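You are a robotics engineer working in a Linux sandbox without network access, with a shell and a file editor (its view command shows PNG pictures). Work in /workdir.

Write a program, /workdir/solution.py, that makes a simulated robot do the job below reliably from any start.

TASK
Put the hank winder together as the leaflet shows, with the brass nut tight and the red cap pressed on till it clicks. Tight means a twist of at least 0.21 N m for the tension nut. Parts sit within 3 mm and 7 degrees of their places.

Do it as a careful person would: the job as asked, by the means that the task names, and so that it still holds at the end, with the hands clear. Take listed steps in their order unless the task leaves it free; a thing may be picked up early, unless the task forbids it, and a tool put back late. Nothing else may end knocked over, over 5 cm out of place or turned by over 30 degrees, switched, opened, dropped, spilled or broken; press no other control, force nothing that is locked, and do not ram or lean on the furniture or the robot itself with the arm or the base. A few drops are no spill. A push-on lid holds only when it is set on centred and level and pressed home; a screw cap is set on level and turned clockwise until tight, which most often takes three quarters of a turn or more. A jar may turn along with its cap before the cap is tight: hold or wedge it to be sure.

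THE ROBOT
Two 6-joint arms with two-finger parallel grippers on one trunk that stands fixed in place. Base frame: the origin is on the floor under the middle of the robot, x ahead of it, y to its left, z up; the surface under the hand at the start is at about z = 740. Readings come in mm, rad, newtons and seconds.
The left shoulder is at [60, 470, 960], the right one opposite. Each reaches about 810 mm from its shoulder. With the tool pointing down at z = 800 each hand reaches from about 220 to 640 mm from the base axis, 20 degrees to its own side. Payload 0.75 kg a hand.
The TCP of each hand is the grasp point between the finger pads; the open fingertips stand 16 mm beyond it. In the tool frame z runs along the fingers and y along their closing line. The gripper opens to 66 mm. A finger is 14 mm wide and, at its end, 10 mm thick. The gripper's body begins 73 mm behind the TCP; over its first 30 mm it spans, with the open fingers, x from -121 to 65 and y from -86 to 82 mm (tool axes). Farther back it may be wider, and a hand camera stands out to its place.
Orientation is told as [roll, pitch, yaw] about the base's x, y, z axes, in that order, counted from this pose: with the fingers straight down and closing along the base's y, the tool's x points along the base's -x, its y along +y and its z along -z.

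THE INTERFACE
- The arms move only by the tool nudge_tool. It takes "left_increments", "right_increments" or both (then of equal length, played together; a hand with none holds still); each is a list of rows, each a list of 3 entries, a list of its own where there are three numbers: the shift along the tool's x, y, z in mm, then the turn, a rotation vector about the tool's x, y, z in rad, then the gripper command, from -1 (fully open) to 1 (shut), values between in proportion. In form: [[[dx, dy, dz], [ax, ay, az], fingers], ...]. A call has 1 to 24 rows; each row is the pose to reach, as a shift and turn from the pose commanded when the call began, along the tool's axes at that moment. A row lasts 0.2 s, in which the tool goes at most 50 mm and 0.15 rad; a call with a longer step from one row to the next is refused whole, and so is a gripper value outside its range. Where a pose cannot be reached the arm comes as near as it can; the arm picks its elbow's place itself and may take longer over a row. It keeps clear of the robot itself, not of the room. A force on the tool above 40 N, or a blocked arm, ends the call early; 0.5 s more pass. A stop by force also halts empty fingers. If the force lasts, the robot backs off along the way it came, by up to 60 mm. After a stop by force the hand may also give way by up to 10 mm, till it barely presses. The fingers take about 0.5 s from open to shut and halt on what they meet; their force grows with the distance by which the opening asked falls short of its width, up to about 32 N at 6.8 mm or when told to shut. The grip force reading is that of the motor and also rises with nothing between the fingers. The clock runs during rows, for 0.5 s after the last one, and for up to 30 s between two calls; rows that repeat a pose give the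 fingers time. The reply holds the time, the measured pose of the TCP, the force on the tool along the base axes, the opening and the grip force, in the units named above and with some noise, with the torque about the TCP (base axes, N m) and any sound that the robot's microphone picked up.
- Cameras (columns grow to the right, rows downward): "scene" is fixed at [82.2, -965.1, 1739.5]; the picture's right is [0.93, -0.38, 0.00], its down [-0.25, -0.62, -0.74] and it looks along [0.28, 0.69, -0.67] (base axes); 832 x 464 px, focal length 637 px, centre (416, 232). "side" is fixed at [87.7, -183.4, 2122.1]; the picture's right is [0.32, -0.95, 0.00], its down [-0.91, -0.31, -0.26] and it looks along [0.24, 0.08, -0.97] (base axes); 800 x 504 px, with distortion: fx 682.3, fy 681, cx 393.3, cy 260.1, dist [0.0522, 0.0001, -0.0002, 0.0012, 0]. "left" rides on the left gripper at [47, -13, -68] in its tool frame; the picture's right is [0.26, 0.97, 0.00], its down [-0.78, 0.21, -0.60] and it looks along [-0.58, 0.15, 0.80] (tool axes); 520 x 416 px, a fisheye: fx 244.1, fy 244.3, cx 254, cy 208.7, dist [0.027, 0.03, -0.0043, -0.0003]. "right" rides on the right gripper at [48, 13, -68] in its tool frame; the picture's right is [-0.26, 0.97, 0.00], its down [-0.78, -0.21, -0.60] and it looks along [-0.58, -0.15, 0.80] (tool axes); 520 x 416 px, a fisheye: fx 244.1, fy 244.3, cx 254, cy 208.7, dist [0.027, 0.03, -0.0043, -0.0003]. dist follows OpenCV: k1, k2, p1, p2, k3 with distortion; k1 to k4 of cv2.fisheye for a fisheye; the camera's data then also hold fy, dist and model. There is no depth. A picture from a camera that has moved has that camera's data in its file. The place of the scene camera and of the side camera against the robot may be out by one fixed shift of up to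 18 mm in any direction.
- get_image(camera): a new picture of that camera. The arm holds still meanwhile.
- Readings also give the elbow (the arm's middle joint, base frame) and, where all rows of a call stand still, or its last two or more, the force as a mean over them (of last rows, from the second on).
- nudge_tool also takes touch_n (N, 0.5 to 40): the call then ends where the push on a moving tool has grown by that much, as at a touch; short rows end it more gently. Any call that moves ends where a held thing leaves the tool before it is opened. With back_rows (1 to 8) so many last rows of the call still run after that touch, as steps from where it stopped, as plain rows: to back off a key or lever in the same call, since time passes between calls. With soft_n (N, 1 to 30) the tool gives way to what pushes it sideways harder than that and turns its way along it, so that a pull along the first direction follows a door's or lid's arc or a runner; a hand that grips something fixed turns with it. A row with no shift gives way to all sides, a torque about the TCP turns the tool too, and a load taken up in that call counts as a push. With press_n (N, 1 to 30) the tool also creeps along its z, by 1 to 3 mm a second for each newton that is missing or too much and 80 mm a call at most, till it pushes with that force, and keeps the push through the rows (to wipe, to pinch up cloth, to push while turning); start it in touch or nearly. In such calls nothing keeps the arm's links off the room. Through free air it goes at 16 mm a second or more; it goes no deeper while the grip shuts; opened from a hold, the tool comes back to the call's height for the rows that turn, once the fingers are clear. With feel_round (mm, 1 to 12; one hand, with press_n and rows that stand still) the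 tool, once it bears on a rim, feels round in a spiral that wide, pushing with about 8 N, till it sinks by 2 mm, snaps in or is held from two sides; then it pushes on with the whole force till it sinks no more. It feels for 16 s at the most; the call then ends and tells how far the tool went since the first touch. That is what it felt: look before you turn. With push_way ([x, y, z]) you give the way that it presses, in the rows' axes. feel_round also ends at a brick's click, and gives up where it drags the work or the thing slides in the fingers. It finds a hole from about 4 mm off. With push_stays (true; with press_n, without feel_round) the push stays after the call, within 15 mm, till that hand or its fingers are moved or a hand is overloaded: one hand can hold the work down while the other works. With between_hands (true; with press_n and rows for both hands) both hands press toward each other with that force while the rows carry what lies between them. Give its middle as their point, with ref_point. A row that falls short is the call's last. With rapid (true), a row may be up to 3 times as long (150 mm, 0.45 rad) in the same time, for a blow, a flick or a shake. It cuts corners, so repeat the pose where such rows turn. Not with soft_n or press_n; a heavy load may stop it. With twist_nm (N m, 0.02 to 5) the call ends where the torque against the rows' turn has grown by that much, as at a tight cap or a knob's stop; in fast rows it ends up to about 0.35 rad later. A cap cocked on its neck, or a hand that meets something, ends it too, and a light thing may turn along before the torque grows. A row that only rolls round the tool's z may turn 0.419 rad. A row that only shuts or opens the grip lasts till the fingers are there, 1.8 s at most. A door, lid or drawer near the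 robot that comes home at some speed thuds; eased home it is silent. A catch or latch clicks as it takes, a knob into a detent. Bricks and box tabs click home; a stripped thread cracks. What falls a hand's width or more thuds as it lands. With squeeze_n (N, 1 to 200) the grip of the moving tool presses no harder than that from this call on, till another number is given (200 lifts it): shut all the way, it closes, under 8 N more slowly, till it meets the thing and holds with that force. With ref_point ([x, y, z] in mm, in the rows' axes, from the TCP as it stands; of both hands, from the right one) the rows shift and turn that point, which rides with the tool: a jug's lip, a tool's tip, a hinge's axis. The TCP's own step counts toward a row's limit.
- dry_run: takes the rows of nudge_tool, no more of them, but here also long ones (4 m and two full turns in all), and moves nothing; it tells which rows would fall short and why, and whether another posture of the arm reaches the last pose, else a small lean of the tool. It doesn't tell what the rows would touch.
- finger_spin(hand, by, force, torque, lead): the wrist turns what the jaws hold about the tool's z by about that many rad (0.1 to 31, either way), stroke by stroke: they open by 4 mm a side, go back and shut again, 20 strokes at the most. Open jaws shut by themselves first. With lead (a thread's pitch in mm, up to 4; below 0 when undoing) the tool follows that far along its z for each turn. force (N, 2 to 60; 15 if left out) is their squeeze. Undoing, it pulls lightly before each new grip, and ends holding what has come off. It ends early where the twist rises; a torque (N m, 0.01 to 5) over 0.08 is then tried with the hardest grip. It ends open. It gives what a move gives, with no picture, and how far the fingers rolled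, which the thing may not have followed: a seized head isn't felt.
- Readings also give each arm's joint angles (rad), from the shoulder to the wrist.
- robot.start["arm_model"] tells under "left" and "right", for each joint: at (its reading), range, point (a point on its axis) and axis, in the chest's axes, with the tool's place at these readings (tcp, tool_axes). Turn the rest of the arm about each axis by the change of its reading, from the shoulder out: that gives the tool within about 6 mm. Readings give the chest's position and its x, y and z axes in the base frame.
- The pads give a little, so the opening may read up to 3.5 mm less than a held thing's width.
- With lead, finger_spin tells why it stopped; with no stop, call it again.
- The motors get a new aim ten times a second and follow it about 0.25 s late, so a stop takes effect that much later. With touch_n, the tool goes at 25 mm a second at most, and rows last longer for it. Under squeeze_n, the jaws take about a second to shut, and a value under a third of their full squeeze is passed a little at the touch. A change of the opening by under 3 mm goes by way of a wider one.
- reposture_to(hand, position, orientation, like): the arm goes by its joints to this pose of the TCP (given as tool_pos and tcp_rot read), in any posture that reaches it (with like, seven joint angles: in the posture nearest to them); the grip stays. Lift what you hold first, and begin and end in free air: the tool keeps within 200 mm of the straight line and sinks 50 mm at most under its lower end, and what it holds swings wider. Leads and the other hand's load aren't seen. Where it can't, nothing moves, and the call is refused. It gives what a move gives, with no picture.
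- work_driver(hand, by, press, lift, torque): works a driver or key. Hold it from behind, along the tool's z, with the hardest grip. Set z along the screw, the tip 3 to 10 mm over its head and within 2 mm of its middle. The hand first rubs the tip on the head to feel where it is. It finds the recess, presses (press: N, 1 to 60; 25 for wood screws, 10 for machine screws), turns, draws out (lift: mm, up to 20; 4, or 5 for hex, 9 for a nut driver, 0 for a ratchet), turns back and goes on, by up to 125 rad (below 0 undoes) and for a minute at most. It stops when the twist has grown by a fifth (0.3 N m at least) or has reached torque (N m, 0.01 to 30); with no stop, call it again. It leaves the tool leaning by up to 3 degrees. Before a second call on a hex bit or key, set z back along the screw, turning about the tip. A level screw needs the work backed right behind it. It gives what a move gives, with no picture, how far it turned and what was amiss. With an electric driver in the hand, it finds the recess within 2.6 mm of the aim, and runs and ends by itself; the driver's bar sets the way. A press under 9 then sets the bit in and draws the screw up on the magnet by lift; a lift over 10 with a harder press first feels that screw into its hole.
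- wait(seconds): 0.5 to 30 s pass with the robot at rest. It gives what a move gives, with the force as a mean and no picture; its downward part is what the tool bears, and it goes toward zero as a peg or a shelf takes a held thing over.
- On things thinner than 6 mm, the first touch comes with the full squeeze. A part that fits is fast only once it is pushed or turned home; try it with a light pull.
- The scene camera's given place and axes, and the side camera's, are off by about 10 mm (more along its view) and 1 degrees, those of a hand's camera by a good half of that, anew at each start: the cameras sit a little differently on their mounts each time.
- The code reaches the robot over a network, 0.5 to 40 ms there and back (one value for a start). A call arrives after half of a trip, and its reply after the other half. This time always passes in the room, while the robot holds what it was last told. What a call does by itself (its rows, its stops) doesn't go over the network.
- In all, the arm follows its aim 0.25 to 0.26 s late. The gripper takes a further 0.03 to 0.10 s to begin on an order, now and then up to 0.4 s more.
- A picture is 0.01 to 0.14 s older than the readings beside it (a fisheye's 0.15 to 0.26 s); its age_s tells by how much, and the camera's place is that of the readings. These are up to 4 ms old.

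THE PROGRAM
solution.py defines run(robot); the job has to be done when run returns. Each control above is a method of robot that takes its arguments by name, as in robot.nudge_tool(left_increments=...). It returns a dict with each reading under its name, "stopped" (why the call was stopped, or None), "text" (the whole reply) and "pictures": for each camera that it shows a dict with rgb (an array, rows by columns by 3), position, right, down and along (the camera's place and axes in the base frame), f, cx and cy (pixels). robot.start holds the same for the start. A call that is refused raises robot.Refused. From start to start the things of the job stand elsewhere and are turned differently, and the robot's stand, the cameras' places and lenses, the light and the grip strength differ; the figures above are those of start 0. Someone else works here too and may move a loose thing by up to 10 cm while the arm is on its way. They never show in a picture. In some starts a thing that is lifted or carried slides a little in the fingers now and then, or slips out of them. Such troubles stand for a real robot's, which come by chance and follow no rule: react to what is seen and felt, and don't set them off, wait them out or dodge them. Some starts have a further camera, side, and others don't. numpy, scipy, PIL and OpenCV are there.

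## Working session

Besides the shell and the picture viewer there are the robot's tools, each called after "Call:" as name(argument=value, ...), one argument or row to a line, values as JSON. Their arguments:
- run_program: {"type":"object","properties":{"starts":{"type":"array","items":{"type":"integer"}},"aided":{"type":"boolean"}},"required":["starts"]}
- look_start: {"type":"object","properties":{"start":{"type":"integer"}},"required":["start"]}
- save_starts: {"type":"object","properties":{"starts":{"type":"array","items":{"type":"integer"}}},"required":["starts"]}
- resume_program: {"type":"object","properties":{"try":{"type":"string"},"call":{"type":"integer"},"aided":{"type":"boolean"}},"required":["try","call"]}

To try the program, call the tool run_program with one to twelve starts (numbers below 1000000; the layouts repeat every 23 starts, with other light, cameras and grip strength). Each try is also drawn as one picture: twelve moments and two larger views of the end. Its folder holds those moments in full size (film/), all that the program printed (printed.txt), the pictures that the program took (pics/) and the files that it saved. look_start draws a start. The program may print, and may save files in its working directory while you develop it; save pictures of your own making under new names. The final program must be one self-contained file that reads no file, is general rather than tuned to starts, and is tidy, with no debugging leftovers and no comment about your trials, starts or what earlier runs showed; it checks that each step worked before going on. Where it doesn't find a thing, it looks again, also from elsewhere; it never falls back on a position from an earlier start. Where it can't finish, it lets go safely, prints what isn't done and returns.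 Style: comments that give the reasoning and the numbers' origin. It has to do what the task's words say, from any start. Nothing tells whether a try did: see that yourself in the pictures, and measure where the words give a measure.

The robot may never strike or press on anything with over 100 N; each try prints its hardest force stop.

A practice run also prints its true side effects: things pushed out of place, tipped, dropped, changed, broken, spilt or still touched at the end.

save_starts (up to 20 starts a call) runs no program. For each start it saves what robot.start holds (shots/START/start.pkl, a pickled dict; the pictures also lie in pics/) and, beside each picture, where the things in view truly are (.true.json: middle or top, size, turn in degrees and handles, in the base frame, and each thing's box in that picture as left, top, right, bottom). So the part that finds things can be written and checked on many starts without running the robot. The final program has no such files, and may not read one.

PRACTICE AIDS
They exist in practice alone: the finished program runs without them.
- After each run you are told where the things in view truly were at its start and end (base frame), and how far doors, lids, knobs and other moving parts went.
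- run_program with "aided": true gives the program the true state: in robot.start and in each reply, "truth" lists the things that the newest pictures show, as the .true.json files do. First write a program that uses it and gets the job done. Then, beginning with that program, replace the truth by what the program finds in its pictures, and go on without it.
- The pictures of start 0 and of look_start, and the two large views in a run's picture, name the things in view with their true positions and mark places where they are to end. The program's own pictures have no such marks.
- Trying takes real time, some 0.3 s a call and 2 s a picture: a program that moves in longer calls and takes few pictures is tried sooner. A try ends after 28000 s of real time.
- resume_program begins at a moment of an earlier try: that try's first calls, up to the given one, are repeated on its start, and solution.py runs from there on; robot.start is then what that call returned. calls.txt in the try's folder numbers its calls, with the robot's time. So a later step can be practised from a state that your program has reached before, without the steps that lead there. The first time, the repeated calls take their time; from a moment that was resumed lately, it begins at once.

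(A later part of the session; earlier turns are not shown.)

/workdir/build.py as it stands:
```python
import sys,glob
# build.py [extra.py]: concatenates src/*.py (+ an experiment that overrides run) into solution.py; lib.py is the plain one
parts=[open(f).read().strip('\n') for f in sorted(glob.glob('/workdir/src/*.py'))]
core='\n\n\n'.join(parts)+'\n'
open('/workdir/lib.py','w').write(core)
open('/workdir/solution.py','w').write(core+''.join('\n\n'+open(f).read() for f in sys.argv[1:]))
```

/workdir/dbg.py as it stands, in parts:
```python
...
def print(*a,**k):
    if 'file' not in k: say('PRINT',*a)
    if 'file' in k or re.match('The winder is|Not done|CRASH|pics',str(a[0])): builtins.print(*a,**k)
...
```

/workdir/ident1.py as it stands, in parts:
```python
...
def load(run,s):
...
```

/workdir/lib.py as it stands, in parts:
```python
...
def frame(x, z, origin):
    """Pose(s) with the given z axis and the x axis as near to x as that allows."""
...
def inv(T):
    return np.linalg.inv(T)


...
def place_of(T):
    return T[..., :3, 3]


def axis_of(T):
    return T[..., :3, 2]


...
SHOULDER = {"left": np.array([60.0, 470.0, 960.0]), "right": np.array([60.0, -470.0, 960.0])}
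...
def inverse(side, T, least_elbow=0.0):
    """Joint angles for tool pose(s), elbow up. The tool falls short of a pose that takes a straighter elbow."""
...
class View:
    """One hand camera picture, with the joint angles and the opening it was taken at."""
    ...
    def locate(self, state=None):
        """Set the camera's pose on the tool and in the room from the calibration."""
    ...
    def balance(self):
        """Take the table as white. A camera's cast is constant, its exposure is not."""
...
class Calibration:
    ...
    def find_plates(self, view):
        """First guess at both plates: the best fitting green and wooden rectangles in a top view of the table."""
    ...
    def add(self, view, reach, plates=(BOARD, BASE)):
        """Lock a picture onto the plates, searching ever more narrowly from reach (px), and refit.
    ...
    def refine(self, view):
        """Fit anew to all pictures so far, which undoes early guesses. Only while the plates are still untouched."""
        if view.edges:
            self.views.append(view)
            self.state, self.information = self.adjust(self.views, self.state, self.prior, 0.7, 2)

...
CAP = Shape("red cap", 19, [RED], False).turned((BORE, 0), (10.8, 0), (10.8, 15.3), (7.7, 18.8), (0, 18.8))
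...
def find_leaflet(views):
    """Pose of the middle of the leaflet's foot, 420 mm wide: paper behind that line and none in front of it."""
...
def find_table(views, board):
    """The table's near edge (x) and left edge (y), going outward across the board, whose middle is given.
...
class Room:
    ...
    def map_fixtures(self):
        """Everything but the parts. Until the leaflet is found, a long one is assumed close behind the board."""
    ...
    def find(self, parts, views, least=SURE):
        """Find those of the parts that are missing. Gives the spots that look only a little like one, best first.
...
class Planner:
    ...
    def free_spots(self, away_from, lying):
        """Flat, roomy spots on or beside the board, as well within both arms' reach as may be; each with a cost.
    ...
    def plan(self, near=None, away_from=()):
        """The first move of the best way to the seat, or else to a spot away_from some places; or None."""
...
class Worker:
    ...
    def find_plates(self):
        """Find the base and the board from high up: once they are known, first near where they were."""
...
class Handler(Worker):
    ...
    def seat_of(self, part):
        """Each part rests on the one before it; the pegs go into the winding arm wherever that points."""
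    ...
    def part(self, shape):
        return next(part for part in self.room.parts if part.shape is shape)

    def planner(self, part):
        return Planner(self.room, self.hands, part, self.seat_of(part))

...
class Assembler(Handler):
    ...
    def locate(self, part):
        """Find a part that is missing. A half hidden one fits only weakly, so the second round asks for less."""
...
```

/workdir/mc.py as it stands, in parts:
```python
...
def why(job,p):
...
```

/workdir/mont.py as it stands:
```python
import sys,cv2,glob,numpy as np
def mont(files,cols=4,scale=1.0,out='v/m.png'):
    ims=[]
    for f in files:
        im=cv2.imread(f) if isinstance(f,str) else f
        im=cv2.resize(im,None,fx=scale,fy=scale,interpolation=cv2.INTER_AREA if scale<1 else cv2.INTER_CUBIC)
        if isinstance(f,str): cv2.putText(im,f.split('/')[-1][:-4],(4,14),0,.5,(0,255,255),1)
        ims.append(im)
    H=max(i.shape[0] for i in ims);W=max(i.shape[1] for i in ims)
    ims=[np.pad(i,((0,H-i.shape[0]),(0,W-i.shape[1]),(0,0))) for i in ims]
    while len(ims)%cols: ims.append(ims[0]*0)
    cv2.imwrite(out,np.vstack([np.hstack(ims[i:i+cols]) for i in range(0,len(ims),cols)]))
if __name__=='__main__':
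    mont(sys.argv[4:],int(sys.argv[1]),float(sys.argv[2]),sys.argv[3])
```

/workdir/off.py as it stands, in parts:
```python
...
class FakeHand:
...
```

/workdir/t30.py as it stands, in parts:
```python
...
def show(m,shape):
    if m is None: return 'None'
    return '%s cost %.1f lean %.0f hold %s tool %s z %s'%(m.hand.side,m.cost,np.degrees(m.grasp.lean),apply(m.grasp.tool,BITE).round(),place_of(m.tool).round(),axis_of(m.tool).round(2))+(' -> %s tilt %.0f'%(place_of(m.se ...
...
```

Call:
run_program(
  starts=[1049,1025,1033,129,1015,1021,1028,1029,1031,1014,1018,1016],
  aided=true,
)

```text
start 1049: the program ran to its end; ended at 1439 s after 886 calls; force stops 0; side effects: none; picture: runs/031_start1049/film.png
truly, at the start (base frame, mm): cork drag washer middle [470.0, 165.0, 755.0], turned -33.0 degrees; feed spool middle [338.0, 352.0, 769.0], turned -98.0 degrees; tension cone middle [607.0, 146.0, 757.0], turned -96.0 degrees; line guide middle [560.0, 70.0, 782.0], turned -90.0 degrees; arm bush middle [303.0, 241.0, 754.0], turned -131.0 degrees; winding arm middle [551.0, 313.0, 764.0], turned -20.0 degrees; hank peg middle [373.0, 234.0, 782.0], turned -60.0 degrees; hank peg middle [625.0, 214.0, 773.0], turned 25.0 degrees; tension nut middle [322.0, 3.0, 749.0], turned -32.0 degrees; spindle cap middle [291.0, 143.0, 749.0], turned -103.0 degrees; winder parts board middle [470.0, 195.0, 752.0], turned -90.0 degrees; winder base middle [460.0, -165.0, 787.0], turned -90.0 degrees
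truly, at the end (base frame, mm): cork drag washer middle [459.0, -50.0, 760.0], turned -83.0 degrees; feed spool middle [460.0, -50.0, 786.0], turned 34.0 degrees; tension cone middle [459.0, -51.0, 814.0], turned 7.0 degrees; line guide middle [459.0, -113.0, 787.0], turned -90.0 degrees; arm bush middle [460.0, -230.0, 768.0], turned 161.0 degrees; winding arm middle [460.0, -230.0, 790.0], turned -90.0 degrees; hank peg middle [460.0, -295.0, 816.0], turned -76.0 degrees; hank peg middle [459.0, -165.0, 816.0], turned -45.0 degrees; tension nut middle [459.0, -50.0, 831.0], turned -62.0 degrees; spindle cap middle [460.0, -230.0, 808.0], turned 93.0 degrees; yellow beaded hook middle [377.0, -458.0, 756.0], turned -82.0 degrees; yellow rig braid middle [390.0, -563.0, 750.0]; blue beaded hook middle [462.0, -476.0, 756.0], turned -96.0 degrees; yellow lead weight middle [396.0, -647.0, 757.0], turned -104.0 degrees; blue rig braid middle [470.0, -578.0, 750.0]; rig parts board middle [470.0, -575.0, 747.0], turned -90.0 degrees
The winder is put together.
pics 100 cpu 53 mem 292 fitted 10

start 1025: the program ran to its end; ended at 1418 s after 878 calls; force stops 0; side effects: none; picture: runs/031_start1025/film.png
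truly, at the start (base frame, mm): cork drag washer middle [471.0, 259.0, 755.0], turned -159.0 degrees; feed spool middle [583.0, 245.0, 769.0], turned 40.0 degrees; tension cone middle [367.0, 89.0, 757.0], turned -107.0 degrees; line guide middle [560.0, -30.0, 782.0], turned -90.0 degrees; arm bush middle [297.0, 188.0, 753.0], turned 90.0 degrees; winding arm middle [488.0, 88.0, 762.0], turned 72.0 degrees; hank peg middle [650.0, 172.0, 773.0], turned 176.0 degrees; hank peg middle [645.0, 121.0, 773.0], turned -131.0 degrees; tension nut middle [349.0, -40.0, 758.0], turned 91.0 degrees; spindle cap middle [367.0, 29.0, 758.0], turned 112.0 degrees; winder parts board middle [470.0, 95.0, 752.0], turned -90.0 degrees; winder base middle [460.0, -265.0, 787.0], turned -90.0 degrees
truly, at the end (base frame, mm): cork drag washer middle [459.0, -150.0, 760.0], turned 69.0 degrees; feed spool middle [460.0, -150.0, 786.0], turned -87.0 degrees; tension cone middle [460.0, -150.0, 814.0], turned 177.0 degrees; line guide middle [460.0, -213.0, 787.0], turned 90.0 degrees; arm bush middle [460.0, -330.0, 768.0], turned 137.0 degrees; winding arm middle [460.0, -330.0, 790.0], turned 91.0 degrees; hank peg middle [461.0, -395.0, 816.0], turned 106.0 degrees; hank peg middle [459.0, -265.0, 816.0], turned 75.0 degrees; tension nut middle [460.0, -150.0, 831.0], turned 50.0 degrees; spindle cap middle [460.0, -330.0, 808.0], turned 69.0 degrees; yellow beaded hook middle [377.0, -558.0, 756.0], turned -82.0 degrees; blue beaded hook middle [462.0, -576.0, 756.0], turned -96.0 degrees; yellow rig braid middle [390.0, -663.0, 750.0]; winder base middle [460.0, -265.0, 787.0], turned -90.0 degrees; blue rig braid middle [470.0, -678.0, 750.0]; rig parts board middle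 [470.0, -675.0, 747.0], turned -90.0 degrees
The winder is put together.
pics 95 cpu 48 mem 299 fitted 10

start 1033: the program ran to its end; ended at 1432 s after 830 calls; force stops 0; side effects: none; picture: runs/031_start1033/film.png
truly, at the start (base frame, mm): cork drag washer middle [399.0, -28.0, 755.0], turned -90.0 degrees; feed spool middle [359.0, 280.0, 766.0], turned -62.0 degrees; tension cone middle [433.0, 271.0, 755.0], turned 172.0 degrees; line guide middle [560.0, -30.0, 782.0], turned -90.0 degrees; arm bush middle [396.0, 68.0, 763.0], turned -173.0 degrees; winding arm middle [637.0, 51.0, 748.0], turned -96.0 degrees; hank peg middle [381.0, -73.0, 782.0], turned -175.0 degrees; hank peg middle [379.0, -117.0, 773.0], turned 92.0 degrees; tension nut middle [321.0, 169.0, 753.0], turned -91.0 degrees; spindle cap middle [307.0, -158.0, 749.0], turned 32.0 degrees; winder parts board middle [470.0, 95.0, 752.0], turned -90.0 degrees; winder base middle [460.0, -265.0, 787.0], turned -90.0 degrees
truly, at the end (base frame, mm): cork drag washer middle [460.0, -149.0, 760.0], turned -97.0 degrees; feed spool middle [459.0, -150.0, 786.0], turned 73.0 degrees; tension cone middle [459.0, -150.0, 814.0], turned -8.0 degrees; line guide middle [459.0, -213.0, 787.0], turned -90.0 degrees; arm bush middle [460.0, -330.0, 768.0], turned -174.0 degrees; winding arm middle [460.0, -330.0, 790.0], turned -90.0 degrees; hank peg middle [460.0, -265.0, 816.0], turned 156.0 degrees; hank peg middle [460.0, -395.0, 816.0], turned 52.0 degrees; tension nut middle [459.0, -150.0, 831.0], turned -149.0 degrees; spindle cap middle [460.0, -330.0, 808.0], turned 4.0 degrees; yellow beaded hook middle [377.0, -558.0, 756.0], turned -82.0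 degrees; blue beaded hook middle [462.0, -576.0, 756.0], turned -96.0 degrees; yellow rig braid middle [390.0, -663.0, 750.0]; winder base middle [460.0, -265.0, 787.0], turned -90.0 degrees; blue rig braid middle [470.0, -678.0, 750.0]; rig parts board middle [470.0, -675.0, 747.0], turned -90.0 degrees
The winder is put together.
pics 92 cpu 47 mem 298 fitted 10

start 129: the program ran to its end; ended at 1648 s after 1003 calls; force stops 0; side effects: none; picture: runs/031_start129/film.png
truly, at the start (base frame, mm): cork drag washer middle [470.0, 165.0, 755.0], turned -33.0 degrees; feed spool middle [338.0, 352.0, 769.0], turned -98.0 degrees; tension cone middle [607.0, 146.0, 757.0], turned -96.0 degrees; line guide middle [560.0, 70.0, 782.0], turned -90.0 degrees; arm bush middle [303.0, 241.0, 754.0], turned -131.0 degrees; winding arm middle [551.0, 313.0, 764.0], turned -20.0 degrees; hank peg middle [373.0, 234.0, 782.0], turned -60.0 degrees; hank peg middle [625.0, 214.0, 773.0], turned 25.0 degrees; tension nut middle [322.0, 3.0, 749.0], turned -32.0 degrees; spindle cap middle [291.0, 143.0, 749.0], turned -103.0 degrees; winder parts board middle [470.0, 195.0, 752.0], turned -90.0 degrees; winder base middle [460.0, -165.0, 787.0], turned -90.0 degrees
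truly, at the end (base frame, mm): cork drag washer middle [460.0, -50.0, 760.0], turned -130.0 degrees; feed spool middle [459.0, -50.0, 786.0], turned 122.0 degrees; tension cone middle [460.0, -51.0, 814.0], turned 165.0 degrees; line guide middle [460.0, -113.0, 787.0], turned -90.0 degrees; arm bush middle [460.0, -230.0, 768.0], turned 164.0 degrees; winding arm middle [460.0, -230.0, 790.0], turned -89.0 degrees; hank peg middle [461.0, -295.0, 816.0], turned -74.0 degrees; hank peg middle [460.0, -166.0, 816.0], turned -15.0 degrees; tension nut middle [460.0, -50.0, 831.0], turned -75.0 degrees; spindle cap middle [460.0, -230.0, 808.0], turned 48.0 degrees; yellow beaded hook middle [377.0, -458.0, 756.0], turned -82.0 degrees; yellow rig braid middle [390.0, -563.0, 750.0]; blue beaded hook middle [462.0, -476.0, 756.0], turned -96.0 degrees; yellow lead weight middle [396.0, -647.0, 757.0], turned -104.0 degrees; blue rig braid middle [470.0, -578.0, 750.0]; rig parts board middle [470.0, -575.0, 747.0], turned -90.0 degrees
The winder is put together.
pics 103 cpu 53 mem 295 fitted 10

start 1015: the program ran to its end; ended at 1397 s after 832 calls; force stops 0; side effects: none; picture: runs/031_start1015/film.png
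truly, at the start (base frame, mm): cork drag washer middle [310.0, -3.0, 746.0], turned -175.0 degrees; feed spool middle [470.0, 101.0, 769.0], turned 119.0 degrees; tension cone middle [614.0, 55.0, 757.0], turned -54.0 degrees; line guide middle [566.0, 23.0, 782.0], turned -90.0 degrees; arm bush middle [306.0, 162.0, 753.0], turned 88.0 degrees; winding arm middle [453.0, 243.0, 764.0], turned -105.0 degrees; hank peg middle [300.0, 121.0, 773.0], turned -96.0 degrees; hank peg middle [609.0, -52.0, 773.0], turned 92.0 degrees; tension nut middle [522.0, 179.0, 758.0], turned 119.0 degrees; spindle cap middle [345.0, 67.0, 758.0], turned 73.0 degrees; winder parts board middle [476.0, 148.0, 752.0], turned -90.0 degrees; winder base middle [460.0, -215.0, 787.0], turned -90.0 degrees
truly, at the end (base frame, mm): cork drag washer middle [459.0, -100.0, 760.0], turned 164.0 degrees; feed spool middle [460.0, -100.0, 786.0], turned -117.0 degrees; tension cone middle [460.0, -100.0, 814.0], turned -106.0 degrees; line guide middle [460.0, -163.0, 787.0], turned -90.0 degrees; arm bush middle [460.0, -280.0, 768.0], turned 143.0 degrees; winding arm middle [460.0, -280.0, 790.0], turned 90.0 degrees; hank peg middle [460.0, -344.0, 816.0], turned 166.0 degrees; hank peg middle [460.0, -215.0, 816.0], turned 15.0 degrees; tension nut middle [460.0, -100.0, 831.0], turned 46.0 degrees; spindle cap middle [460.0, -280.0, 808.0], turned 43.0 degrees; yellow beaded hook middle [377.0, -508.0, 756.0], turned -82.0 degrees; blue beaded hook middle [462.0, -526.0, 756.0], turned -96.0 degrees; yellow rig braid middle [390.0, -613.0, 750.0]; yellow lead weight middle [396.0, -697.0, 757.0], turned -104.0 degrees; blue rig braid middle [470.0, -628.0, 750.0]; rig parts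 board middle [470.0, -625.0, 747.0], turned -90.0 degrees
The winder is put together.
pics 94 cpu 46 mem 292 fitted 10

start 1021: the program ran to its end; ended at 1610 s after 960 calls; force stops 0; side effects: none; picture: runs/031_start1021/film.png
truly, at the start (base frame, mm): cork drag washer middle [314.0, 118.0, 751.0], turned 62.0 degrees; feed spool middle [422.0, 364.0, 769.0], turned 101.0 degrees; tension cone middle [694.0, 241.0, 748.0], turned 111.0 degrees; line guide middle [560.0, 70.0, 782.0], turned -90.0 degrees; arm bush middle [517.0, 125.0, 763.0], turned -161.0 degrees; winding arm middle [430.0, 186.0, 762.0], turned 95.0 degrees; hank peg middle [506.0, 380.0, 773.0], turned -113.0 degrees; hank peg middle [592.0, 112.0, 782.0], turned 6.0 degrees; tension nut middle [305.0, 203.0, 755.0], turned 97.0 degrees; spindle cap middle [586.0, 386.0, 751.0], turned 176.0 degrees; winder parts board middle [470.0, 195.0, 752.0], turned -90.0 degrees; winder base middle [460.0, -165.0, 787.0], turned -90.0 degrees
truly, at the end (base frame, mm): cork drag washer middle [460.0, -50.0, 760.0], turned -104.0 degrees; feed spool middle [460.0, -49.0, 786.0], turned -24.0 degrees; tension cone middle [460.0, -50.0, 814.0], turned -94.0 degrees; line guide middle [460.0, -113.0, 787.0], turned -90.0 degrees; arm bush middle [460.0, -229.0, 768.0], turned 144.0 degrees; winding arm middle [460.0, -230.0, 790.0], turned 89.0 degrees; hank peg middle [461.0, -165.0, 816.0], turned -165.0 degrees; hank peg middle [460.0, -295.0, 816.0], turned -16.0 degrees; tension nut middle [460.0, -50.0, 831.0], turned -98.0 degrees; spindle cap middle [460.0, -230.0, 808.0], turned 34.0 degrees; yellow beaded hook middle [377.0, -458.0, 756.0], turned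 -82.0 degrees; yellow rig braid middle [391.0, -563.0, 750.0]; blue beaded hook middle [462.0, -475.0, 756.0], turned -96.0 degrees; yellow lead weight middle [396.0, -647.0, 757.0], turned -104.0 degrees; blue rig braid middle [471.0, -578.0, 750.0]; rig parts board middle [470.0, -575.0, 747.0], turned -90.0 degrees
The winder is put together.
pics 99 cpu 54 mem 293 fitted 10

start 1028: the program ran to its end; ended at 1368 s after 828 calls; force stops 0; side effects: none; picture: runs/031_start1028/film.png
truly, at the start (base frame, mm): cork drag washer middle [391.0, -135.0, 754.0], turned 39.0 degrees; feed spool middle [629.0, 194.0, 769.0], turned 134.0 degrees; tension cone middle [349.0, 205.0, 748.0], turned -85.0 degrees; line guide middle [616.0, -91.0, 782.0], turned -91.0 degrees; arm bush middle [399.0, 69.0, 763.0], turned -55.0 degrees; winding arm middle [575.0, -3.0, 757.0], turned -86.0 degrees; hank peg middle [402.0, 247.0, 773.0], turned 58.0 degrees; hank peg middle [342.0, 5.0, 773.0], turned -34.0 degrees; tension nut middle [651.0, -133.0, 758.0], turned -173.0 degrees; spindle cap middle [487.0, 201.0, 758.0], turned -59.0 degrees; winder base middle [510.0, -315.0, 787.0], turned -90.0 degrees; winder parts board middle [529.0, 36.0, 752.0], turned -91.0 degrees
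truly, at the end (base frame, mm): cork drag washer middle [509.0, -200.0, 760.0], turned -11.0 degrees; feed spool middle [509.0, -200.0, 786.0], turned -53.0 degrees; tension cone middle [509.0, -200.0, 814.0], turned -11.0 degrees; line guide middle [510.0, -263.0, 787.0], turned 90.0 degrees; arm bush middle [510.0, -380.0, 768.0], turned -86.0 degrees; winding arm middle [509.0, -380.0, 790.0], turned -90.0 degrees; hank peg middle [510.0, -315.0, 816.0], turned 103.0 degrees; hank peg middle [509.0, -445.0, 816.0], turned -75.0 degrees; tension nut middle [509.0, -200.0, 831.0], turned -138.0 degrees; spindle cap middle [510.0, -380.0, 808.0], turned -103.0 degrees; yellow beaded hook middle [427.0, -608.0, 756.0], turned -82.0 degrees; blue beaded hook middle [512.0, -626.0, 756.0], turned -96.0 degrees; winder base middle [510.0, -315.0, 787.0], turned -90.0 degrees; yellow rig braid middle [440.0, -713.0, 750.0]
The winder is put together.
pics 93 cpu 40 mem 297 fitted 10

start 1029: the program ran to its end; ended at 1334 s after 824 calls; force stops 0; side effects: none; picture: runs/031_start1029/film.png
truly, at the start (base frame, mm): cork drag washer middle [517.0, -48.0, 746.0], turned -131.0 degrees; feed spool middle [530.0, 329.0, 766.0], turned -116.0 degrees; tension cone middle [474.0, 59.0, 757.0], turned 95.0 degrees; line guide middle [510.0, 20.0, 782.0], turned -90.0 degrees; arm bush middle [636.0, 252.0, 754.0], turned 146.0 degrees; winding arm middle [426.0, 275.0, 761.0], turned -98.0 degrees; hank peg middle [363.0, 266.0, 782.0], turned 5.0 degrees; hank peg middle [274.0, 159.0, 773.0], turned 55.0 degrees; tension nut middle [313.0, 306.0, 758.0], turned -162.0 degrees; spindle cap middle [379.0, 66.0, 758.0], turned -93.0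 degrees; winder base middle [410.0, -215.0, 787.0], turned -90.0 degrees; winder parts board middle [420.0, 145.0, 752.0], turned -90.0 degrees; winder leaflet middle [742.0, -30.0, 873.0], turned -93.0 degrees
truly, at the end (base frame, mm): cork drag washer middle [407.0, -100.0, 760.0], turned -146.0 degrees; feed spool middle [408.0, -100.0, 786.0], turned 110.0 degrees; tension cone middle [408.0, -100.0, 814.0], turned 4.0 degrees; line guide middle [408.0, -163.0, 787.0], turned -90.0 degrees; arm bush middle [408.0, -280.0, 768.0], turned 72.0 degrees; winding arm middle [409.0, -280.0, 790.0], turned 89.0 degrees; hank peg middle [409.0, -215.0, 816.0], turned 7.0 degrees; hank peg middle [408.0, -345.0, 816.0], turned -29.0 degrees; tension nut middle [408.0, -100.0, 831.0], turned 139.0 degrees; spindle cap middle [409.0, -280.0, 808.0], turned -89.0 degrees; yellow beaded hook middle [327.0, -508.0, 756.0], turned -82.0 degrees; blue beaded hook middle [412.0, -526.0, 756.0], turned -96.0 degrees; yellow rig braid middle [341.0, -613.0, 750.0]; blue rig braid middle [421.0, -628.0, 750.0]; rig parts board middle [420.0, -625.0, 747.0], turned -90.0 degrees; red beaded hook middle [509.0, -512.0, 756.0], turned -76.0 degrees
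The winder is put together.
pics 88 cpu 42 mem 296 fitted 10

start 1031: the program ran to its end; ended at 1532 s after 969 calls; force stops 0; side effects: none; picture: runs/031_start1031/film.png
truly, at the start (base frame, mm): cork drag washer middle [520.0, -17.0, 752.0], turned -112.0 degrees; feed spool middle [640.0, 296.0, 760.0], turned 12.0 degrees; tension cone middle [373.0, 89.0, 757.0], turned -53.0 degrees; line guide middle [495.0, 37.0, 782.0], turned -88.0 degrees; arm bush middle [289.0, 3.0, 763.0], turned 130.0 degrees; winding arm middle [387.0, 236.0, 765.0], turned 90.0 degrees; hank peg middle [276.0, 337.0, 773.0], turned -162.0 degrees; hank peg middle [594.0, 202.0, 773.0], turned -15.0 degrees; tension nut middle [608.0, 78.0, 749.0], turned 84.0 degrees; spindle cap middle [336.0, -68.0, 749.0], turned -178.0 degrees; winder base middle [410.0, -215.0, 787.0], turned -90.0 degrees; winder parts board middle [400.0, 159.0, 752.0], turned -88.0 degrees
truly, at the end (base frame, mm): cork drag washer middle [409.0, -98.0, 760.0], turned 159.0 degrees; feed spool middle [410.0, -99.0, 786.0], turned 83.0 degrees; tension cone middle [409.0, -99.0, 814.0], turned -138.0 degrees; line guide middle [409.0, -162.0, 787.0], turned -90.0 degrees; arm bush middle [409.0, -278.0, 768.0], turned 98.0 degrees; winding arm middle [409.0, -279.0, 790.0], turned -89.0 degrees; hank peg middle [410.0, -344.0, 816.0], turned 136.0 degrees; hank peg middle [408.0, -214.0, 816.0], turned -75.0 degrees; tension nut middle [409.0, -99.0, 831.0], turned 5.0 degrees; spindle cap middle [409.0, -279.0, 808.0], turned 149.0 degrees; yellow beaded hook middle [327.0, -508.0, 756.0], turned -82.0 degrees; blue beaded hook middle [412.0, -526.0, 756.0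], turned -96.0 degrees; yellow rig braid middle [340.0, -613.0, 750.0]; blue rig braid middle [420.0, -628.0, 750.0]; rig parts board middle [420.0, -625.0, 747.0], turned -90.0 degrees; red beaded hook middle [509.0, -512.0, 756.0], turned -76.0 degrees
The winder is put together.
pics 90 cpu 42 mem 329 fitted 10

start 1014: the program ran to its end; ended at 1322 s after 837 calls; force stops 0; side effects: none; picture: runs/031_start1014/film.png
truly, at the start (base frame, mm): cork drag washer middle [344.0, -1.0, 754.0], turned -108.0 degrees; feed spool middle [572.0, 161.0, 769.0], turned 95.0 degrees; tension cone middle [611.0, -104.0, 748.0], turned 69.0 degrees; line guide middle [576.0, -24.0, 782.0], turned -92.0 degrees; arm bush middle [358.0, 130.0, 763.0], turned -2.0 degrees; winding arm middle [480.0, 143.0, 765.0], turned -92.0 degrees; hank peg middle [531.0, 49.0, 782.0], turned -140.0 degrees; hank peg middle [390.0, 286.0, 773.0], turned 73.0 degrees; tension nut middle [418.0, 55.0, 758.0], turned -78.0 degrees; spindle cap middle [497.0, -48.0, 758.0], turned -54.0 degrees; winder base middle [460.0, -265.0, 787.0], turned -90.0 degrees; winder parts board middle [489.0, 103.0, 752.0], turned -92.0 degrees
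truly, at the end (base frame, mm): cork drag washer middle [460.0, -150.0, 760.0], turned -72.0 degrees; feed spool middle [460.0, -150.0, 786.0], turned -107.0 degrees; tension cone middle [460.0, -150.0, 814.0], turned -89.0 degrees; line guide middle [460.0, -213.0, 787.0], turned 90.0 degrees; arm bush middle [459.0, -330.0, 768.0], turned -51.0 degrees; winding arm middle [460.0, -330.0, 790.0], turned -91.0 degrees; hank peg middle [461.0, -265.0, 816.0], turned 164.0 degrees; hank peg middle [459.0, -394.0, 816.0], turned 9.0 degrees; tension nut middle [460.0, -150.0, 831.0], turned -100.0 degrees; spindle cap middle [460.0, -330.0, 808.0], turned -35.0 degrees; yellow beaded hook middle [377.0, -558.0, 756.0], turned -82.0 degrees; blue beaded hook middle [462.0, -576.0, 756.0], turned -96.0 degrees; yellow rig braid middle [390.0, -663.0, 750.0]; winder base middle [460.0, -265.0, 787.0], turned -90.0 degrees; blue rig braid middle [470.0, -678.0, 750.0]; rig parts board middle [470.0, -675.0, 747.0], turned -90.0 degrees
The winder is put together.
pics 87 cpu 42 mem 300 fitted 10

start 1018: the program ran to its end; ended at 1469 s after 956 calls; force stops 0; side effects: none; picture: runs/031_start1018/film.png
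truly, at the start (base frame, mm): cork drag washer middle [547.0, -62.0, 755.0], turned -98.0 degrees; feed spool middle [686.0, 106.0, 765.0], turned -2.0 degrees; tension cone middle [361.0, 275.0, 748.0], turned -154.0 degrees; line guide middle [610.0, -30.0, 782.0], turned -90.0 degrees; arm bush middle [546.0, 45.0, 763.0], turned -45.0 degrees; winding arm middle [523.0, 125.0, 757.0], turned -169.0 degrees; hank peg middle [579.0, 198.0, 782.0], turned 67.0 degrees; hank peg middle [471.0, 202.0, 782.0], turned 86.0 degrees; tension nut middle [459.0, 55.0, 758.0], turned 154.0 degrees; spindle cap middle [390.0, -90.0, 751.0], turned -3.0 degrees; winder parts board middle [520.0, 95.0, 752.0], turned -90.0 degrees; winder base middle [510.0, -265.0, 787.0], turned -90.0 degrees
truly, at the end (base frame, mm): cork drag washer middle [508.0, -150.0, 760.0], turned -98.0 degrees; feed spool middle [508.0, -150.0, 786.0], turned -133.0 degrees; tension cone middle [508.0, -150.0, 814.0], turned -103.0 degrees; line guide middle [508.0, -213.0, 787.0], turned -90.0 degrees; arm bush middle [509.0, -329.0, 768.0], turned -92.0 degrees; winding arm middle [509.0, -330.0, 790.0], turned 91.0 degrees; hank peg middle [510.0, -395.0, 816.0], turned 45.0 degrees; hank peg middle [508.0, -266.0, 816.0], turned 46.0 degrees; tension nut middle [508.0, -150.0, 831.0], turned 104.0 degrees; spindle cap middle [509.0, -330.0, 808.0], turned -37.0 degrees; yellow beaded hook middle [427.0, -558.0, 756.0], turned -82.0 degrees; blue beaded hook middle [512.0, -576.0, 756.0], turned -96.0 degrees; yellow rig braid middle [440.0, -663.0, 750.0]; winder base middle [509.0, -265.0, 787.0], turned -90.0 degrees; blue rig braid middle [520.0, -678.0, 750.0]; yellow lead weight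 middle [446.0, -747.0, 757.0], turned -104.0 degrees
The winder is put together.
pics 100 cpu 45 mem 294 fitted 10

start 1016: the program ran to its end; ended at 1462 s after 880 calls; force stops 0; side effects: none; picture: runs/031_start1016/film.png
truly, at the start (base frame, mm): cork drag washer middle [375.0, -25.0, 755.0], turned -90.0 degrees; feed spool middle [569.0, 174.0, 769.0], turned 165.0 degrees; tension cone middle [490.0, 29.0, 757.0], turned -160.0 degrees; line guide middle [560.0, -30.0, 782.0], turned -90.0 degrees; arm bush middle [377.0, -105.0, 753.0], turned 17.0 degrees; winding arm middle [621.0, -74.0, 756.0], turned 176.0 degrees; hank peg middle [637.0, 115.0, 773.0], turned -70.0 degrees; hank peg middle [546.0, -126.0, 773.0], turned -165.0 degrees; tension nut middle [317.0, 285.0, 749.0], turned -24.0 degrees; spindle cap middle [519.0, 85.0, 758.0], turned 87.0 degrees; winder parts board middle [470.0, 95.0, 752.0], turned -90.0 degrees; yellow lead weight middle [396.0, -747.0, 757.0], turned -104.0 degrees; yellow rig braid middle [390.0, -663.0, 750.0]; yellow beaded hook middle [377.0, -558.0, 756.0], turned -82.0 degrees; blue lead weight middle [470.0, -772.0, 757.0], turned -80.0 degrees; blue rig braid middle [470.0, -678.0, 750.0]
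truly, at the end (base frame, mm): cork drag washer middle [460.0, -150.0, 760.0], turned -133.0 degrees; feed spool middle [460.0, -150.0, 786.0], turned -85.0 degrees; tension cone middle [460.0, -150.0, 814.0], turned -10.0 degrees; line guide middle [460.0, -213.0, 787.0], turned -90.0 degrees; arm bush middle [460.0, -330.0, 768.0], turned -56.0 degrees; winding arm middle [460.0, -330.0, 790.0], turned -90.0 degrees; hank peg middle [459.0, -265.0, 816.0], turned -101.0 degrees; hank peg middle [460.0, -394.0, 816.0], turned -21.0 degrees; tension nut middle [460.0, -150.0, 831.0], turned -102.0 degrees; spindle cap middle [460.0, -330.0, 808.0], turned 20.0 degrees; yellow beaded hook middle [377.0, -558.0, 756.0], turned -82.0 degrees; blue beaded hook middle [462.0, -576.0, 756.0], turned -96.0 degrees; yellow rig braid middle [390.0, -663.0, 750.0]; winder base middle [460.0, -265.0, 787.0], turned -90.0 degrees; blue rig braid middle [470.0, -678.0, 750.0]; rig parts board middle [470.0, -675.0, 747.0], turned -90.0 degrees
The winder is put together.
pics 105 cpu 48 mem 296 fitted 10
```

```bash
cd /workdir; grep -E 'PRINT|DRAG|UNSEEN|NOT SEEN|DOUBT|NONE|FINGERTIPS|heard: (pop|thud)|force|left the' runs/031_*/say.txt | grep -v -E "put together|pics" | cut -c10-170; echo; grep -E "survey|red cap" runs/031_start1049/say.txt | cut -c1-200; python - <<'E'
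import pickle,glob
for f in sorted(glob.glob('runs/031_*/log.pkl')):
    L,s,E=pickle.load(open(f,'rb')); lf,ne,le=E['room']; print(f[9:-8],'edge %.0f (board %.0f)'%(ne,s[30]),'left %.0f'%(le-s[31]),lf[:2,3].round())
E
```

```text
start1015/say.txt:132 277 PRINT The spool: not where it was: spool.
start1016/say.txt:504 856 PRINT The bush: not where it was: bush.
start1016/say.txt:585 984 PRINT The winding arm: not where it was: winding arm.
start1018/say.txt:290 490 PRINT The nut: not where it was: nut.
start1021/say.txt:646 1110 PRINT The winding arm: not where it was: winding arm.
start1025/say.txt:187 371 ! r  10 : the held thing left the tool
start1025/say.txt:187 371 PRINT The spool: it is not between the fingers.
start1025/say.txt:779 1286 ! r heard: pop
start1025/say.txt:849 1367 FINGERTIPS True
start1028/say.txt:482 845 PRINT The bush: the fingers are held up.
start1031/say.txt:894 1419 ! r heard: pop
start1031/say.txt:917 1450 FINGERTIPS True
start1033/say.txt:570 1003 DRAG True
start1033/say.txt:594 1059 DRAG True
start1033/say.txt:614 1099 ! l  8 : the held thing left the tool
start1033/say.txt:614 1099 PRINT The winding arm: it is not between the fingers.
start129/say.txt:84 198 PRINT The cork washer: not where it was: cork washer.

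82 184 survey 21 leaflet [731.5  66.4 740. ] missing []
624 1033 MOVE 71 red cap [289.1 143.3 749.7] tilt 180 l lean -150 z 8 cost 12.9 relay tilt 105
652 1085 MOVE 74 red cap [348.8  42.  761.4] tilt 89 l lean 50 z 8 cost 4.9 relay tilt 16
681 1139 MOVE 77 red cap [342.2 -27.6 749.7] tilt 0 r lean -0 z 8 cost 0.0 final
712 1177 SEEN red cap 79 
857 1393 SEEN red cap 94 
882 1429 SEEN red cap 97 
start1014 edge 285 (board 492) left 202 [730. -31.]
start1015 edge 295 (board 486) left 211 [ 701. -169.]
start1016 edge 283 (board 469) left 217 [ 745. -109.]
start1018 edge 327 (board 515) left 213 [ 778. -118.]
start1021 edge 280 (board 468) left 211 [723. -94.]
start1025 edge 282 (board 470) left 214 [ 693. -183.]
start1028 edge 332 (board 527) left 221 [740. -32.]
start1029 edge 232 (board 420) left 212 [653. -30.]
start1031 edge 239 (board 407) left 200 [690. -23.]
start1033 edge 283 (board 470) left 214 [ 747. -100.]
start1049 edge 280 (board 468) left 211 [732.  66.]
start129 edge 280 (board 467) left 213 [732.  66.]
```

```bash
cd /workdir && sed -n 1,125p src/b_camera.py; cat off.py; python - <<E
import json,glob,numpy as np
fs=[f for f in sorted(glob.glob('runs/029_start1049/pics/*.json')) if not f.split('/')[-1].startswith('000')]
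print(len(fs))
for f in fs[52:80]:
    d=json.load(open(f)); p=np.array(d['position']); a=np.array(d['along']); print(f.split('/')[-1][:-5], (p+a*(760-p[2])/a[2])[:2].round().astype(int).tolist(),round(p[2]), end=' | ')
E
```

```text
# ------------------------------------------------------------------------------------------------ pictures
# A colour is (ln R/G, ln G/B, ln brightness), all against the table's, so neither the light nor a camera's cast
# or exposure changes it.

TABLE_COLOUR, WOOD, GREEN = np.array([[0, 0, 0], [0.22, 0.30, 0.0], [-0.20, 0.13, -0.42]])


def colour_of(rgb):
    logs = np.log(np.maximum(rgb, 0.02))
    return np.stack([logs[..., 0] - logs[..., 1], logs[..., 1] - logs[..., 2],
                     np.log(np.maximum(rgb.mean(-1), 0.02))], -1)


def rgb_of(colour):
    rgb = np.exp([colour[0], 0, -colour[1]])
    return rgb / rgb.mean()


def sample(image, uv):
    """The image at pixel positions of any shape, interpolated."""
    count = uv.size // 2
    rows = np.resize(uv.astype(np.float32), (count // 1024 + 1, 1024, 2))  # cv2.remap takes no very long rows
    values = cv2.remap(image, rows, None, cv2.INTER_LINEAR, borderMode=cv2.BORDER_REPLICATE)
    return values.reshape((-1,) + image.shape[2:])[:count].reshape(uv.shape[:-1] + image.shape[2:])


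class View:
    """One hand camera picture, with the joint angles and the opening it was taken at."""

    LENS_RIM = 268  # px from the centre; the fisheye's picture is black beyond

    def __init__(self, hand, picture):
        self.hand, self.q, self.width, self.raw = hand, hand.q, hand.width, picture["rgb"]
        self.focal = np.array([picture["f"], picture["fy"]])
        self.centre = np.array([picture["cx"], picture["cy"]])
        self.dist = np.r_[picture["dist"][::-1], 1]
        camera = frame(np.asarray(picture["right"]), picture["along"], picture["position"])
        self.read_mount = inv(forward(hand.side, self.q)) @ camera
        self.white = np.full(3, 110.0)
        self.shaded = hand.load is not None  # between the fingers a part gets little light
        self.edges = {}
        self.locate()

    def locate(self, state=None):
        """Set the camera's pose on the tool and in the room from the calibration."""
        error = (self.hand.calibration.state if state is None else state)[self.hand.slots]
        self.mount = pose(error[12:], place_of(self.read_mount) + error[9:12]) @ at(-place_of(self.read_mount))
        self.mount = self.mount @ self.read_mount
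        self.links = at(error[6:9]) @ np.array(np.broadcast_arrays(*chain(self.hand.side, self.q + error[:6])))
        self.tool = self.links[-1]
        self.camera = self.tool @ self.mount
        self.eye = place_of(self.camera)
        self.mask = None

    def project(self, points):
        local = (points - self.eye) @ self.camera[:3, :3]
        radius = np.hypot(local[..., 0], local[..., 1]) + 1e-9
        theta = np.arctan2(radius, local[..., 2])
        stretch = theta * np.polyval(self.dist, theta ** 2) / radius
        return local[..., :2] * stretch[..., None] * self.focal + self.centre

    def rays(self, uv):
        xy = (uv - self.centre) / self.focal
        radius = theta = norm(xy) + 1e-9
        for _ in range(5):
            theta = radius / np.polyval(self.dist, theta ** 2)
        local = np.concatenate([xy * (np.sin(theta) / radius)[..., None], np.cos(theta)[..., None]], -1)
        return rotate(self.camera, local)

    def inside(self, uv):
        size = np.array(self.raw.shape[1::-1])
        return np.all((uv > 3) & (uv < size - 4), -1) & (norm(uv - self.centre) < self.LENS_RIM)

    def clear(self, uv, fingers=True):
        """Which pixels are in the picture and not on the gripper. fingers: for each pixel, which of the two count."""
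        if self.mask is None:
            masks = np.zeros((2, *self.raw.shape[:2]), np.uint8)
            for side, mask in zip((1, -1), masks):
                rings = self.project(apply(self.tool, finger(FINGER_LOOK, side, self.width, 8)))
                for pair in zip(rings, rings[1:]):
                    cv2.fillConvexPoly(mask, cv2.convexHull(np.vstack(pair).round().astype(np.int32)), 255)
            self.mask = cv2.dilate(np.dstack(masks), np.ones((7, 7), np.uint8))
        above_rail = uv[..., 1] < len(self.raw) - 44
        return self.inside(uv) & above_rail & ~((sample(self.mask, uv) > 0) & fingers).any(-1)

    def shows(self, points):
        """Which points are in the picture, not behind the fingers and not down in a cup or a socket."""
        # A line of sight that stays between the jaws passes in front of the fingers.
        outward = np.maximum(dot(points - place_of(self.tool), self.tool[:3, 1])[..., None] * (1, -1),
                             self.mount[1, 3] * np.array([1, -1]))
        shown = self.clear(self.project(points), outward > self.width / 2 + 2)
        for plate in (BOARD, BASE):
            hollows = apply(plate.pose(self.hand.calibration.state), plate.hollows[:, :3])
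            for (x, y, top), radius in zip(hollows, plate.hollows[:, 3]):
                shown &= (points[..., 2] > top) | (np.hypot(points[..., 0] - x, points[..., 1] - y) > radius)
        return shown

    def fixes(self, plate):
        """Whether it has locked on a side and an end of the plate; the sides alone leave its place along them open."""
        ends = abs(self.edges[plate][0][:, 1]) > plate.half[1] - 1 if plate in self.edges else np.zeros(0, bool)
        return min(ends.sum(), (~ends).sum()) >= 4

    def rgb(self, uv):
        return (sample(self.raw, uv) + np.float32(1)) / self.white.astype(np.float32)

    def colour(self, uv):
        return colour_of(self.rgb(uv))

    def normals(self, points, tangents):
        """Pixel positions of edge points and the edges' normals there, to the right of the tangents."""
        uv = self.project(points)
        along = unit(self.project(points + 0.5 * tangents) - uv)
        return uv, np.stack([-along[..., 1], along[..., 0]], -1)

    def gradients(self, points, uv, normals):
        """Pixels that each point moves along its normal for each mm that it moves along x, y and z."""
        return np.stack([dot(self.project(points + 0.1 * axis) - uv, normals) / 0.1 for axis in (X, Y, Z)], -1)

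    def profiles(self, uv, normals, offsets, breadth=1):
        """RGB across edges, averaged over a few pixels along them against the grain."""
        across = uv[..., None, :] + normals[..., None, :] * offsets[:, None]
        along = np.stack([-normals[..., 1], normals[..., 0]], -1)[..., None, :]
        return sum(self.rgb(across + k * along) for k in range(-breadth, breadth + 1)) / (2 * breadth + 1)

    def balance(self):
import pickle,sys
import lib
from lib import *
from mont import mont
from crop import crop
from calv import grid as drawgrid
np.set_printoptions(precision=2,suppress=True,linewidth=170)
class FakeHand:
    def __init__(s,side,cal): s.load=None; s.side=side; s.calibration=cal; s.casts=[]; s.slots=slice(0,15) if side=='left' else slice(15,30)
    tool_at=Hand.tool_at; joints_for=Hand.joints_for
def load(run):
    LOG,state=pickle.load(open(f'runs/{run}/log.pkl','rb'))[:2]; cal=Calibration(); cal.state=state; hs={s:FakeHand(s,cal) for s in SHOULDER}; V=[]
    for d in LOG:
        v=View.__new__(View); v.__dict__.update(d); v.raw=d['raw'] if 'raw' in d else cv2.imdecode(d['png'],1); v.hand=hs[d['side']]; v.edges={}; v.shaded=bool(d.get('load')); v.locate(); V.append(v)
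    return V,cal,hs
def plane(v,T,u,w,ur,wr,k,gamma=.6,step=10):
    U,W=np.meshgrid(np.arange(*ur,1/k),np.arange(wr[1],wr[0],-1/k)); P=apply(T,(U[...,None]*u+W[...,None]*w).reshape(-1,3)).reshape(U.shape+(3,))
    im=sample(v.raw,v.project(P))[...,::-1]; im=(255*(im/255.)**gamma).astype(np.uint8)
    return drawgrid(im,ur[0],-wr[1],k,step,ysign=-1)
from tab import truth
def gauge(cal,s):
    th={t['name']:t for t in truth(s)}; b=th['winder parts board']
    return BOARD.pose(cal.state)@inv(pose((b['yaw']+90)*DEG*Z,(*b['centre'][:2],0)))
def loadold(s):
    fn=f'v/old{s}.pkl'
    import os
    if not os.path.exists(fn):
        log,pics=pickle.load(open(f'runs/006_start{s}/log.pkl','rb')); cal=Calibration(); hs={k:FakeHand(k,cal) for k in SHOULDER}; W=[]; found=False
        for p in [p for p in pics if p['cam']=='right']+[p for p in pics if p['cam']=='left']:
            h=hs[p['cam']]; h.q=inverse(h.side,read_pose(p['state'],h.side)); h.width=p['state'][h.side+'_width']; v=View(h,p); v.balance(); W.append(v)
            if not found: found=cal.find_plates(v)
            if found and h.width>60: cal.add(v,True)
        os.makedirs(f'runs/old_start{s}',exist_ok=True)
        pickle.dump(([dict({k:getattr(v,k) for k in('q','width','raw','focal','centre','dist','read_mount','white')},side=v.hand.side,tag='') for v in W if v.width>60],cal.state),open(f'runs/old_start{s}/log.pkl','wb')); open(fn,'w')
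    return load(f'old_start{s}')
NAMES={'cork drag washer':WASHER,'feed spool':SPOOL,'tension cone':CONE,'line guide':GUIDE,'arm bush':BUSH,'winding arm':ARM,'hank peg':PEG,'tension nut':NUT,'spindle cap':CAP}
def overlay(v,shape,T,size=200,r=None,text=''):
    c=apply(T,shape.middle); uv=v.project(c); r=244/norm(v.eye-c)*(r or max(shape.radius,shape.height/2)*1.35+8); im=crop(v.raw[...,::-1].copy(),*uv,r,size)
    e=shape.edges; eye=apply(inv(T),v.eye); a,b=(dot(eye-e[:,:3],e[:,k:k+3])>.05*norm(eye-shape.middle)*(e[:,15]>0) for k in(6,9)); m=((a!=b)|a&(e[:,15]>0))&shape.unhidden(e[:,:3],eye)
    W=apply(T,e[m,:3]); U=v.project(W)
    for u,ok in zip((U-uv)*size/(2*r)+size/2-.5,v.shows(W)): cv2.circle(im,(int(u[0]*16),int(u[1]*16)),12,(255,0,255) if ok else (0,128,0),-1,cv2.LINE_AA,4)
    cv2.putText(im,text,(2,12),0,.42,(0,255,255)); return im
def best_views(V,c,n=3):
    W=sorted([v for v in V if v.clear(v.project(c+15*np.vstack([np.eye(3),-np.eye(3)]))).all()],key=lambda v:norm(v.eye-c)); out=[]
    for v in W:
        if len(out)<n and all(angle(v.eye-c,w.eye-c)>.3 for w in out): out.append(v)
    return out
def getrun(s): return load(f'008_start{s}') if s in(0,22) else loadold(s)
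import glob as _g
def getrun(s):
    r=[f.split('/')[1] for f in sorted(_g.glob(f'runs/*_start{s}/log.pkl')) if not f.startswith(('runs/old','runs/00') ) or f.startswith(('runs/008','runs/009'))]
    for run in r[::-1]:
        try:
            o=load(run)
            if len(o[0])>=15: return o
        except Exception: pass
    return loadold(s)
def loadat(run):
    """views located with the state that followed them"""
    V,cal,hs=load(run); S=[v.state for v in V[1:]]+[cal.state]
    for v,s in zip(V,S): v.after=s; v.locate(s)
    return V,cal,hs
SH={s.name:s for s in NAMES.values()}
def inhand(v):
    name,gt,T0=v.load; shape=SH[name]
    G=np.array([at(BITE+sh)@about(Y,t*DEG)@at(-BITE)@inv(gt) for sh in [(0,0,0)]+[(x,0,z) for x in(-4,4) for z in(-4,4)] for t in(0,-12,12,-28,28)])
    return shape,Fit(shape,[v],v.tool@G,(4,3,2,1.2,.8),(6,.5,6,.015,.3,.015),v.tool)
106
525_left [356, -24] 857 | 539_left [371, -42] 880 | 545_right [373, 14] 877 | 548_right [414, 58] 956 | 552_left [375, -121] 926 | 557_right [388, 183] 956 | 562_left [578, 4] 959 | 567_right [596, -182] 1115 | 570_right [351, -74] 876 | 586_right [525, -216] 927 | 606_right [476, -229] 851 | 612_right [510, -219] 897 | 616_left [577, 314] 873 | 628_left [331, -83] 842 | 639_left [341, -97] 864 | 645_right [327, -73] 860 | 655_right [476, -164] 919 | 674_right [467, -203] 869 | 679_right [476, -172] 909 | 684_right [599, -182] 1119 | 687_right [598, -184] 1121 | 691_left [351, 72] 940 | 695_left [233, 76] 936 | 699_right [588, -181] 1113 | 703_left [351, 71] 940 | 708_left [233, 75] 936 | 712_right [588, -181] 1114 | 716_left [352, 73] 939 | 
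```

```bash
cd /workdir && cat > t58.py <<'E'
from mc import *
import json,glob
run=sys.argv[1]; ref=sys.argv[2]
L=pickle.load(open(f'runs/{ref}/log.pkl','rb'))[0]; mounts={d['side']:d['read_mount'] for d in L}; del L
fs=[f for f in sorted(glob.glob(f'runs/{run}/pics/*.json')) if not f.split('/')[-1].startswith('000')]
cal=Calibration(); hs={s:FakeHand(s,cal) for s in SHOULDER}
def view(f):
    d=json.load(open(f)); h=hs[f[:-5].split('_')[-1]]; d['rgb']=cv2.imread(f[:-4]+'png')[...,::-1].copy()
    h.q=inverse(h.side,frame(np.asarray(d['right']),d['along'],d['position'])@inv(mounts[h.side])); h.width=66
    v=View(h,d); v.balance(); return v
job=Assembler.__new__(Assembler); job.calibration=cal; job.room=room=Room(cal); job.hands=[hs['right'],hs['left']]; job.right,job.left=job.hands
V=[view(fs[0])]; cal.find_plates(V[0]); cal.add(V[0],45); cal.refine(V[0])
for f in fs[1:19]:
    v=view(f); cal.add(v,45); cal.refine(v); V.append(v)
for v in V: v.locate()
room.leaflet=find_leaflet(V); room.near_edge,room.left_edge=find_table(V,place_of(room.board)); room.map_fixtures()
print(cal.state[30:],room.leaflet,room.near_edge,room.left_edge)
room.find(room.parts,V)
for p in room.parts: print(p.shape.name,p.pose is not None and (p.middle,axis_of(p.pose)))
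for h in job.hands: h.q=np.array([0,-.47,2.1,0,1.5,0])
for p in room.parts[:7]:
    p.pose=job.seat_of(p).pose; p.fitted=True; job.nut_tight=room.parts[3].fitted
cap=job.part(CAP); pl=job.planner(cap); print(why(job,cap),show(pl.plan(),CAP),[(s.round().tolist(),round(c,1)) for s,c in pl.free_spots((),True)])
E
python build.py dbg.py; python t58.py 029_start1049 031_start1049; python mont.py 3 0.8 v/m.png runs/029_start1049/pics/{679_right,684_right,687_right,691_left,695_left,699_right}.png
```

```text
[ 380.37  194.94    0.    459.47 -164.51    0.01] [[  1.    -0.05   0.   731.53]
 [  0.05   1.     0.    66.38]
 [  0.     0.     1.   740.  ]
 [  0.     0.     0.     1.  ]] 280.370575290693 406.93554336963064
cork washer (array([467.62, 165.29, 755.01]), array([-0., -0.,  1.]))
spool (array([335.7 , 351.76, 769.24]), array([-0.,  0.,  1.]))
cone (array([605.16, 146.9 , 757.04]), array([-0.01, -0.  ,  1.  ]))
nut (array([320.84,   2.82, 749.83]), array([ 0., -0.,  1.]))
line guide (array([557.53,  70.25, 772.47]), array([0.06, 0.09, 0.99]))
bush (array([300.45, 240.42, 753.18]), array([-0.02, -0.01,  1.  ]))
winding arm (array([548.64, 313.79, 763.78]), array([-0.07,  0.04,  1.  ]))
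red cap (array([288.54, 143.08, 749.82]), array([-0.06, -0.02, -1.  ]))
peg (array([622.64, 215.31, 773.52]), array([-0.,  0.,  1.]))
peg (array([371.02, 233.89, 782.59]), array([ 0., -0.,  1.]))
 r[447, 428, 0, 0, 0] l[2309, 2290, 0, 0, 0] picks 6 None [([359.0, -29.0, 740.0], np.float64(0.0)), ([359.0, -77.0, 740.0], np.float64(0.0)), ([359.0, -125.0, 740.0], np.float64(0.0)), ([351.0, 43.0, 749.0], np.float64(0.5))]
```

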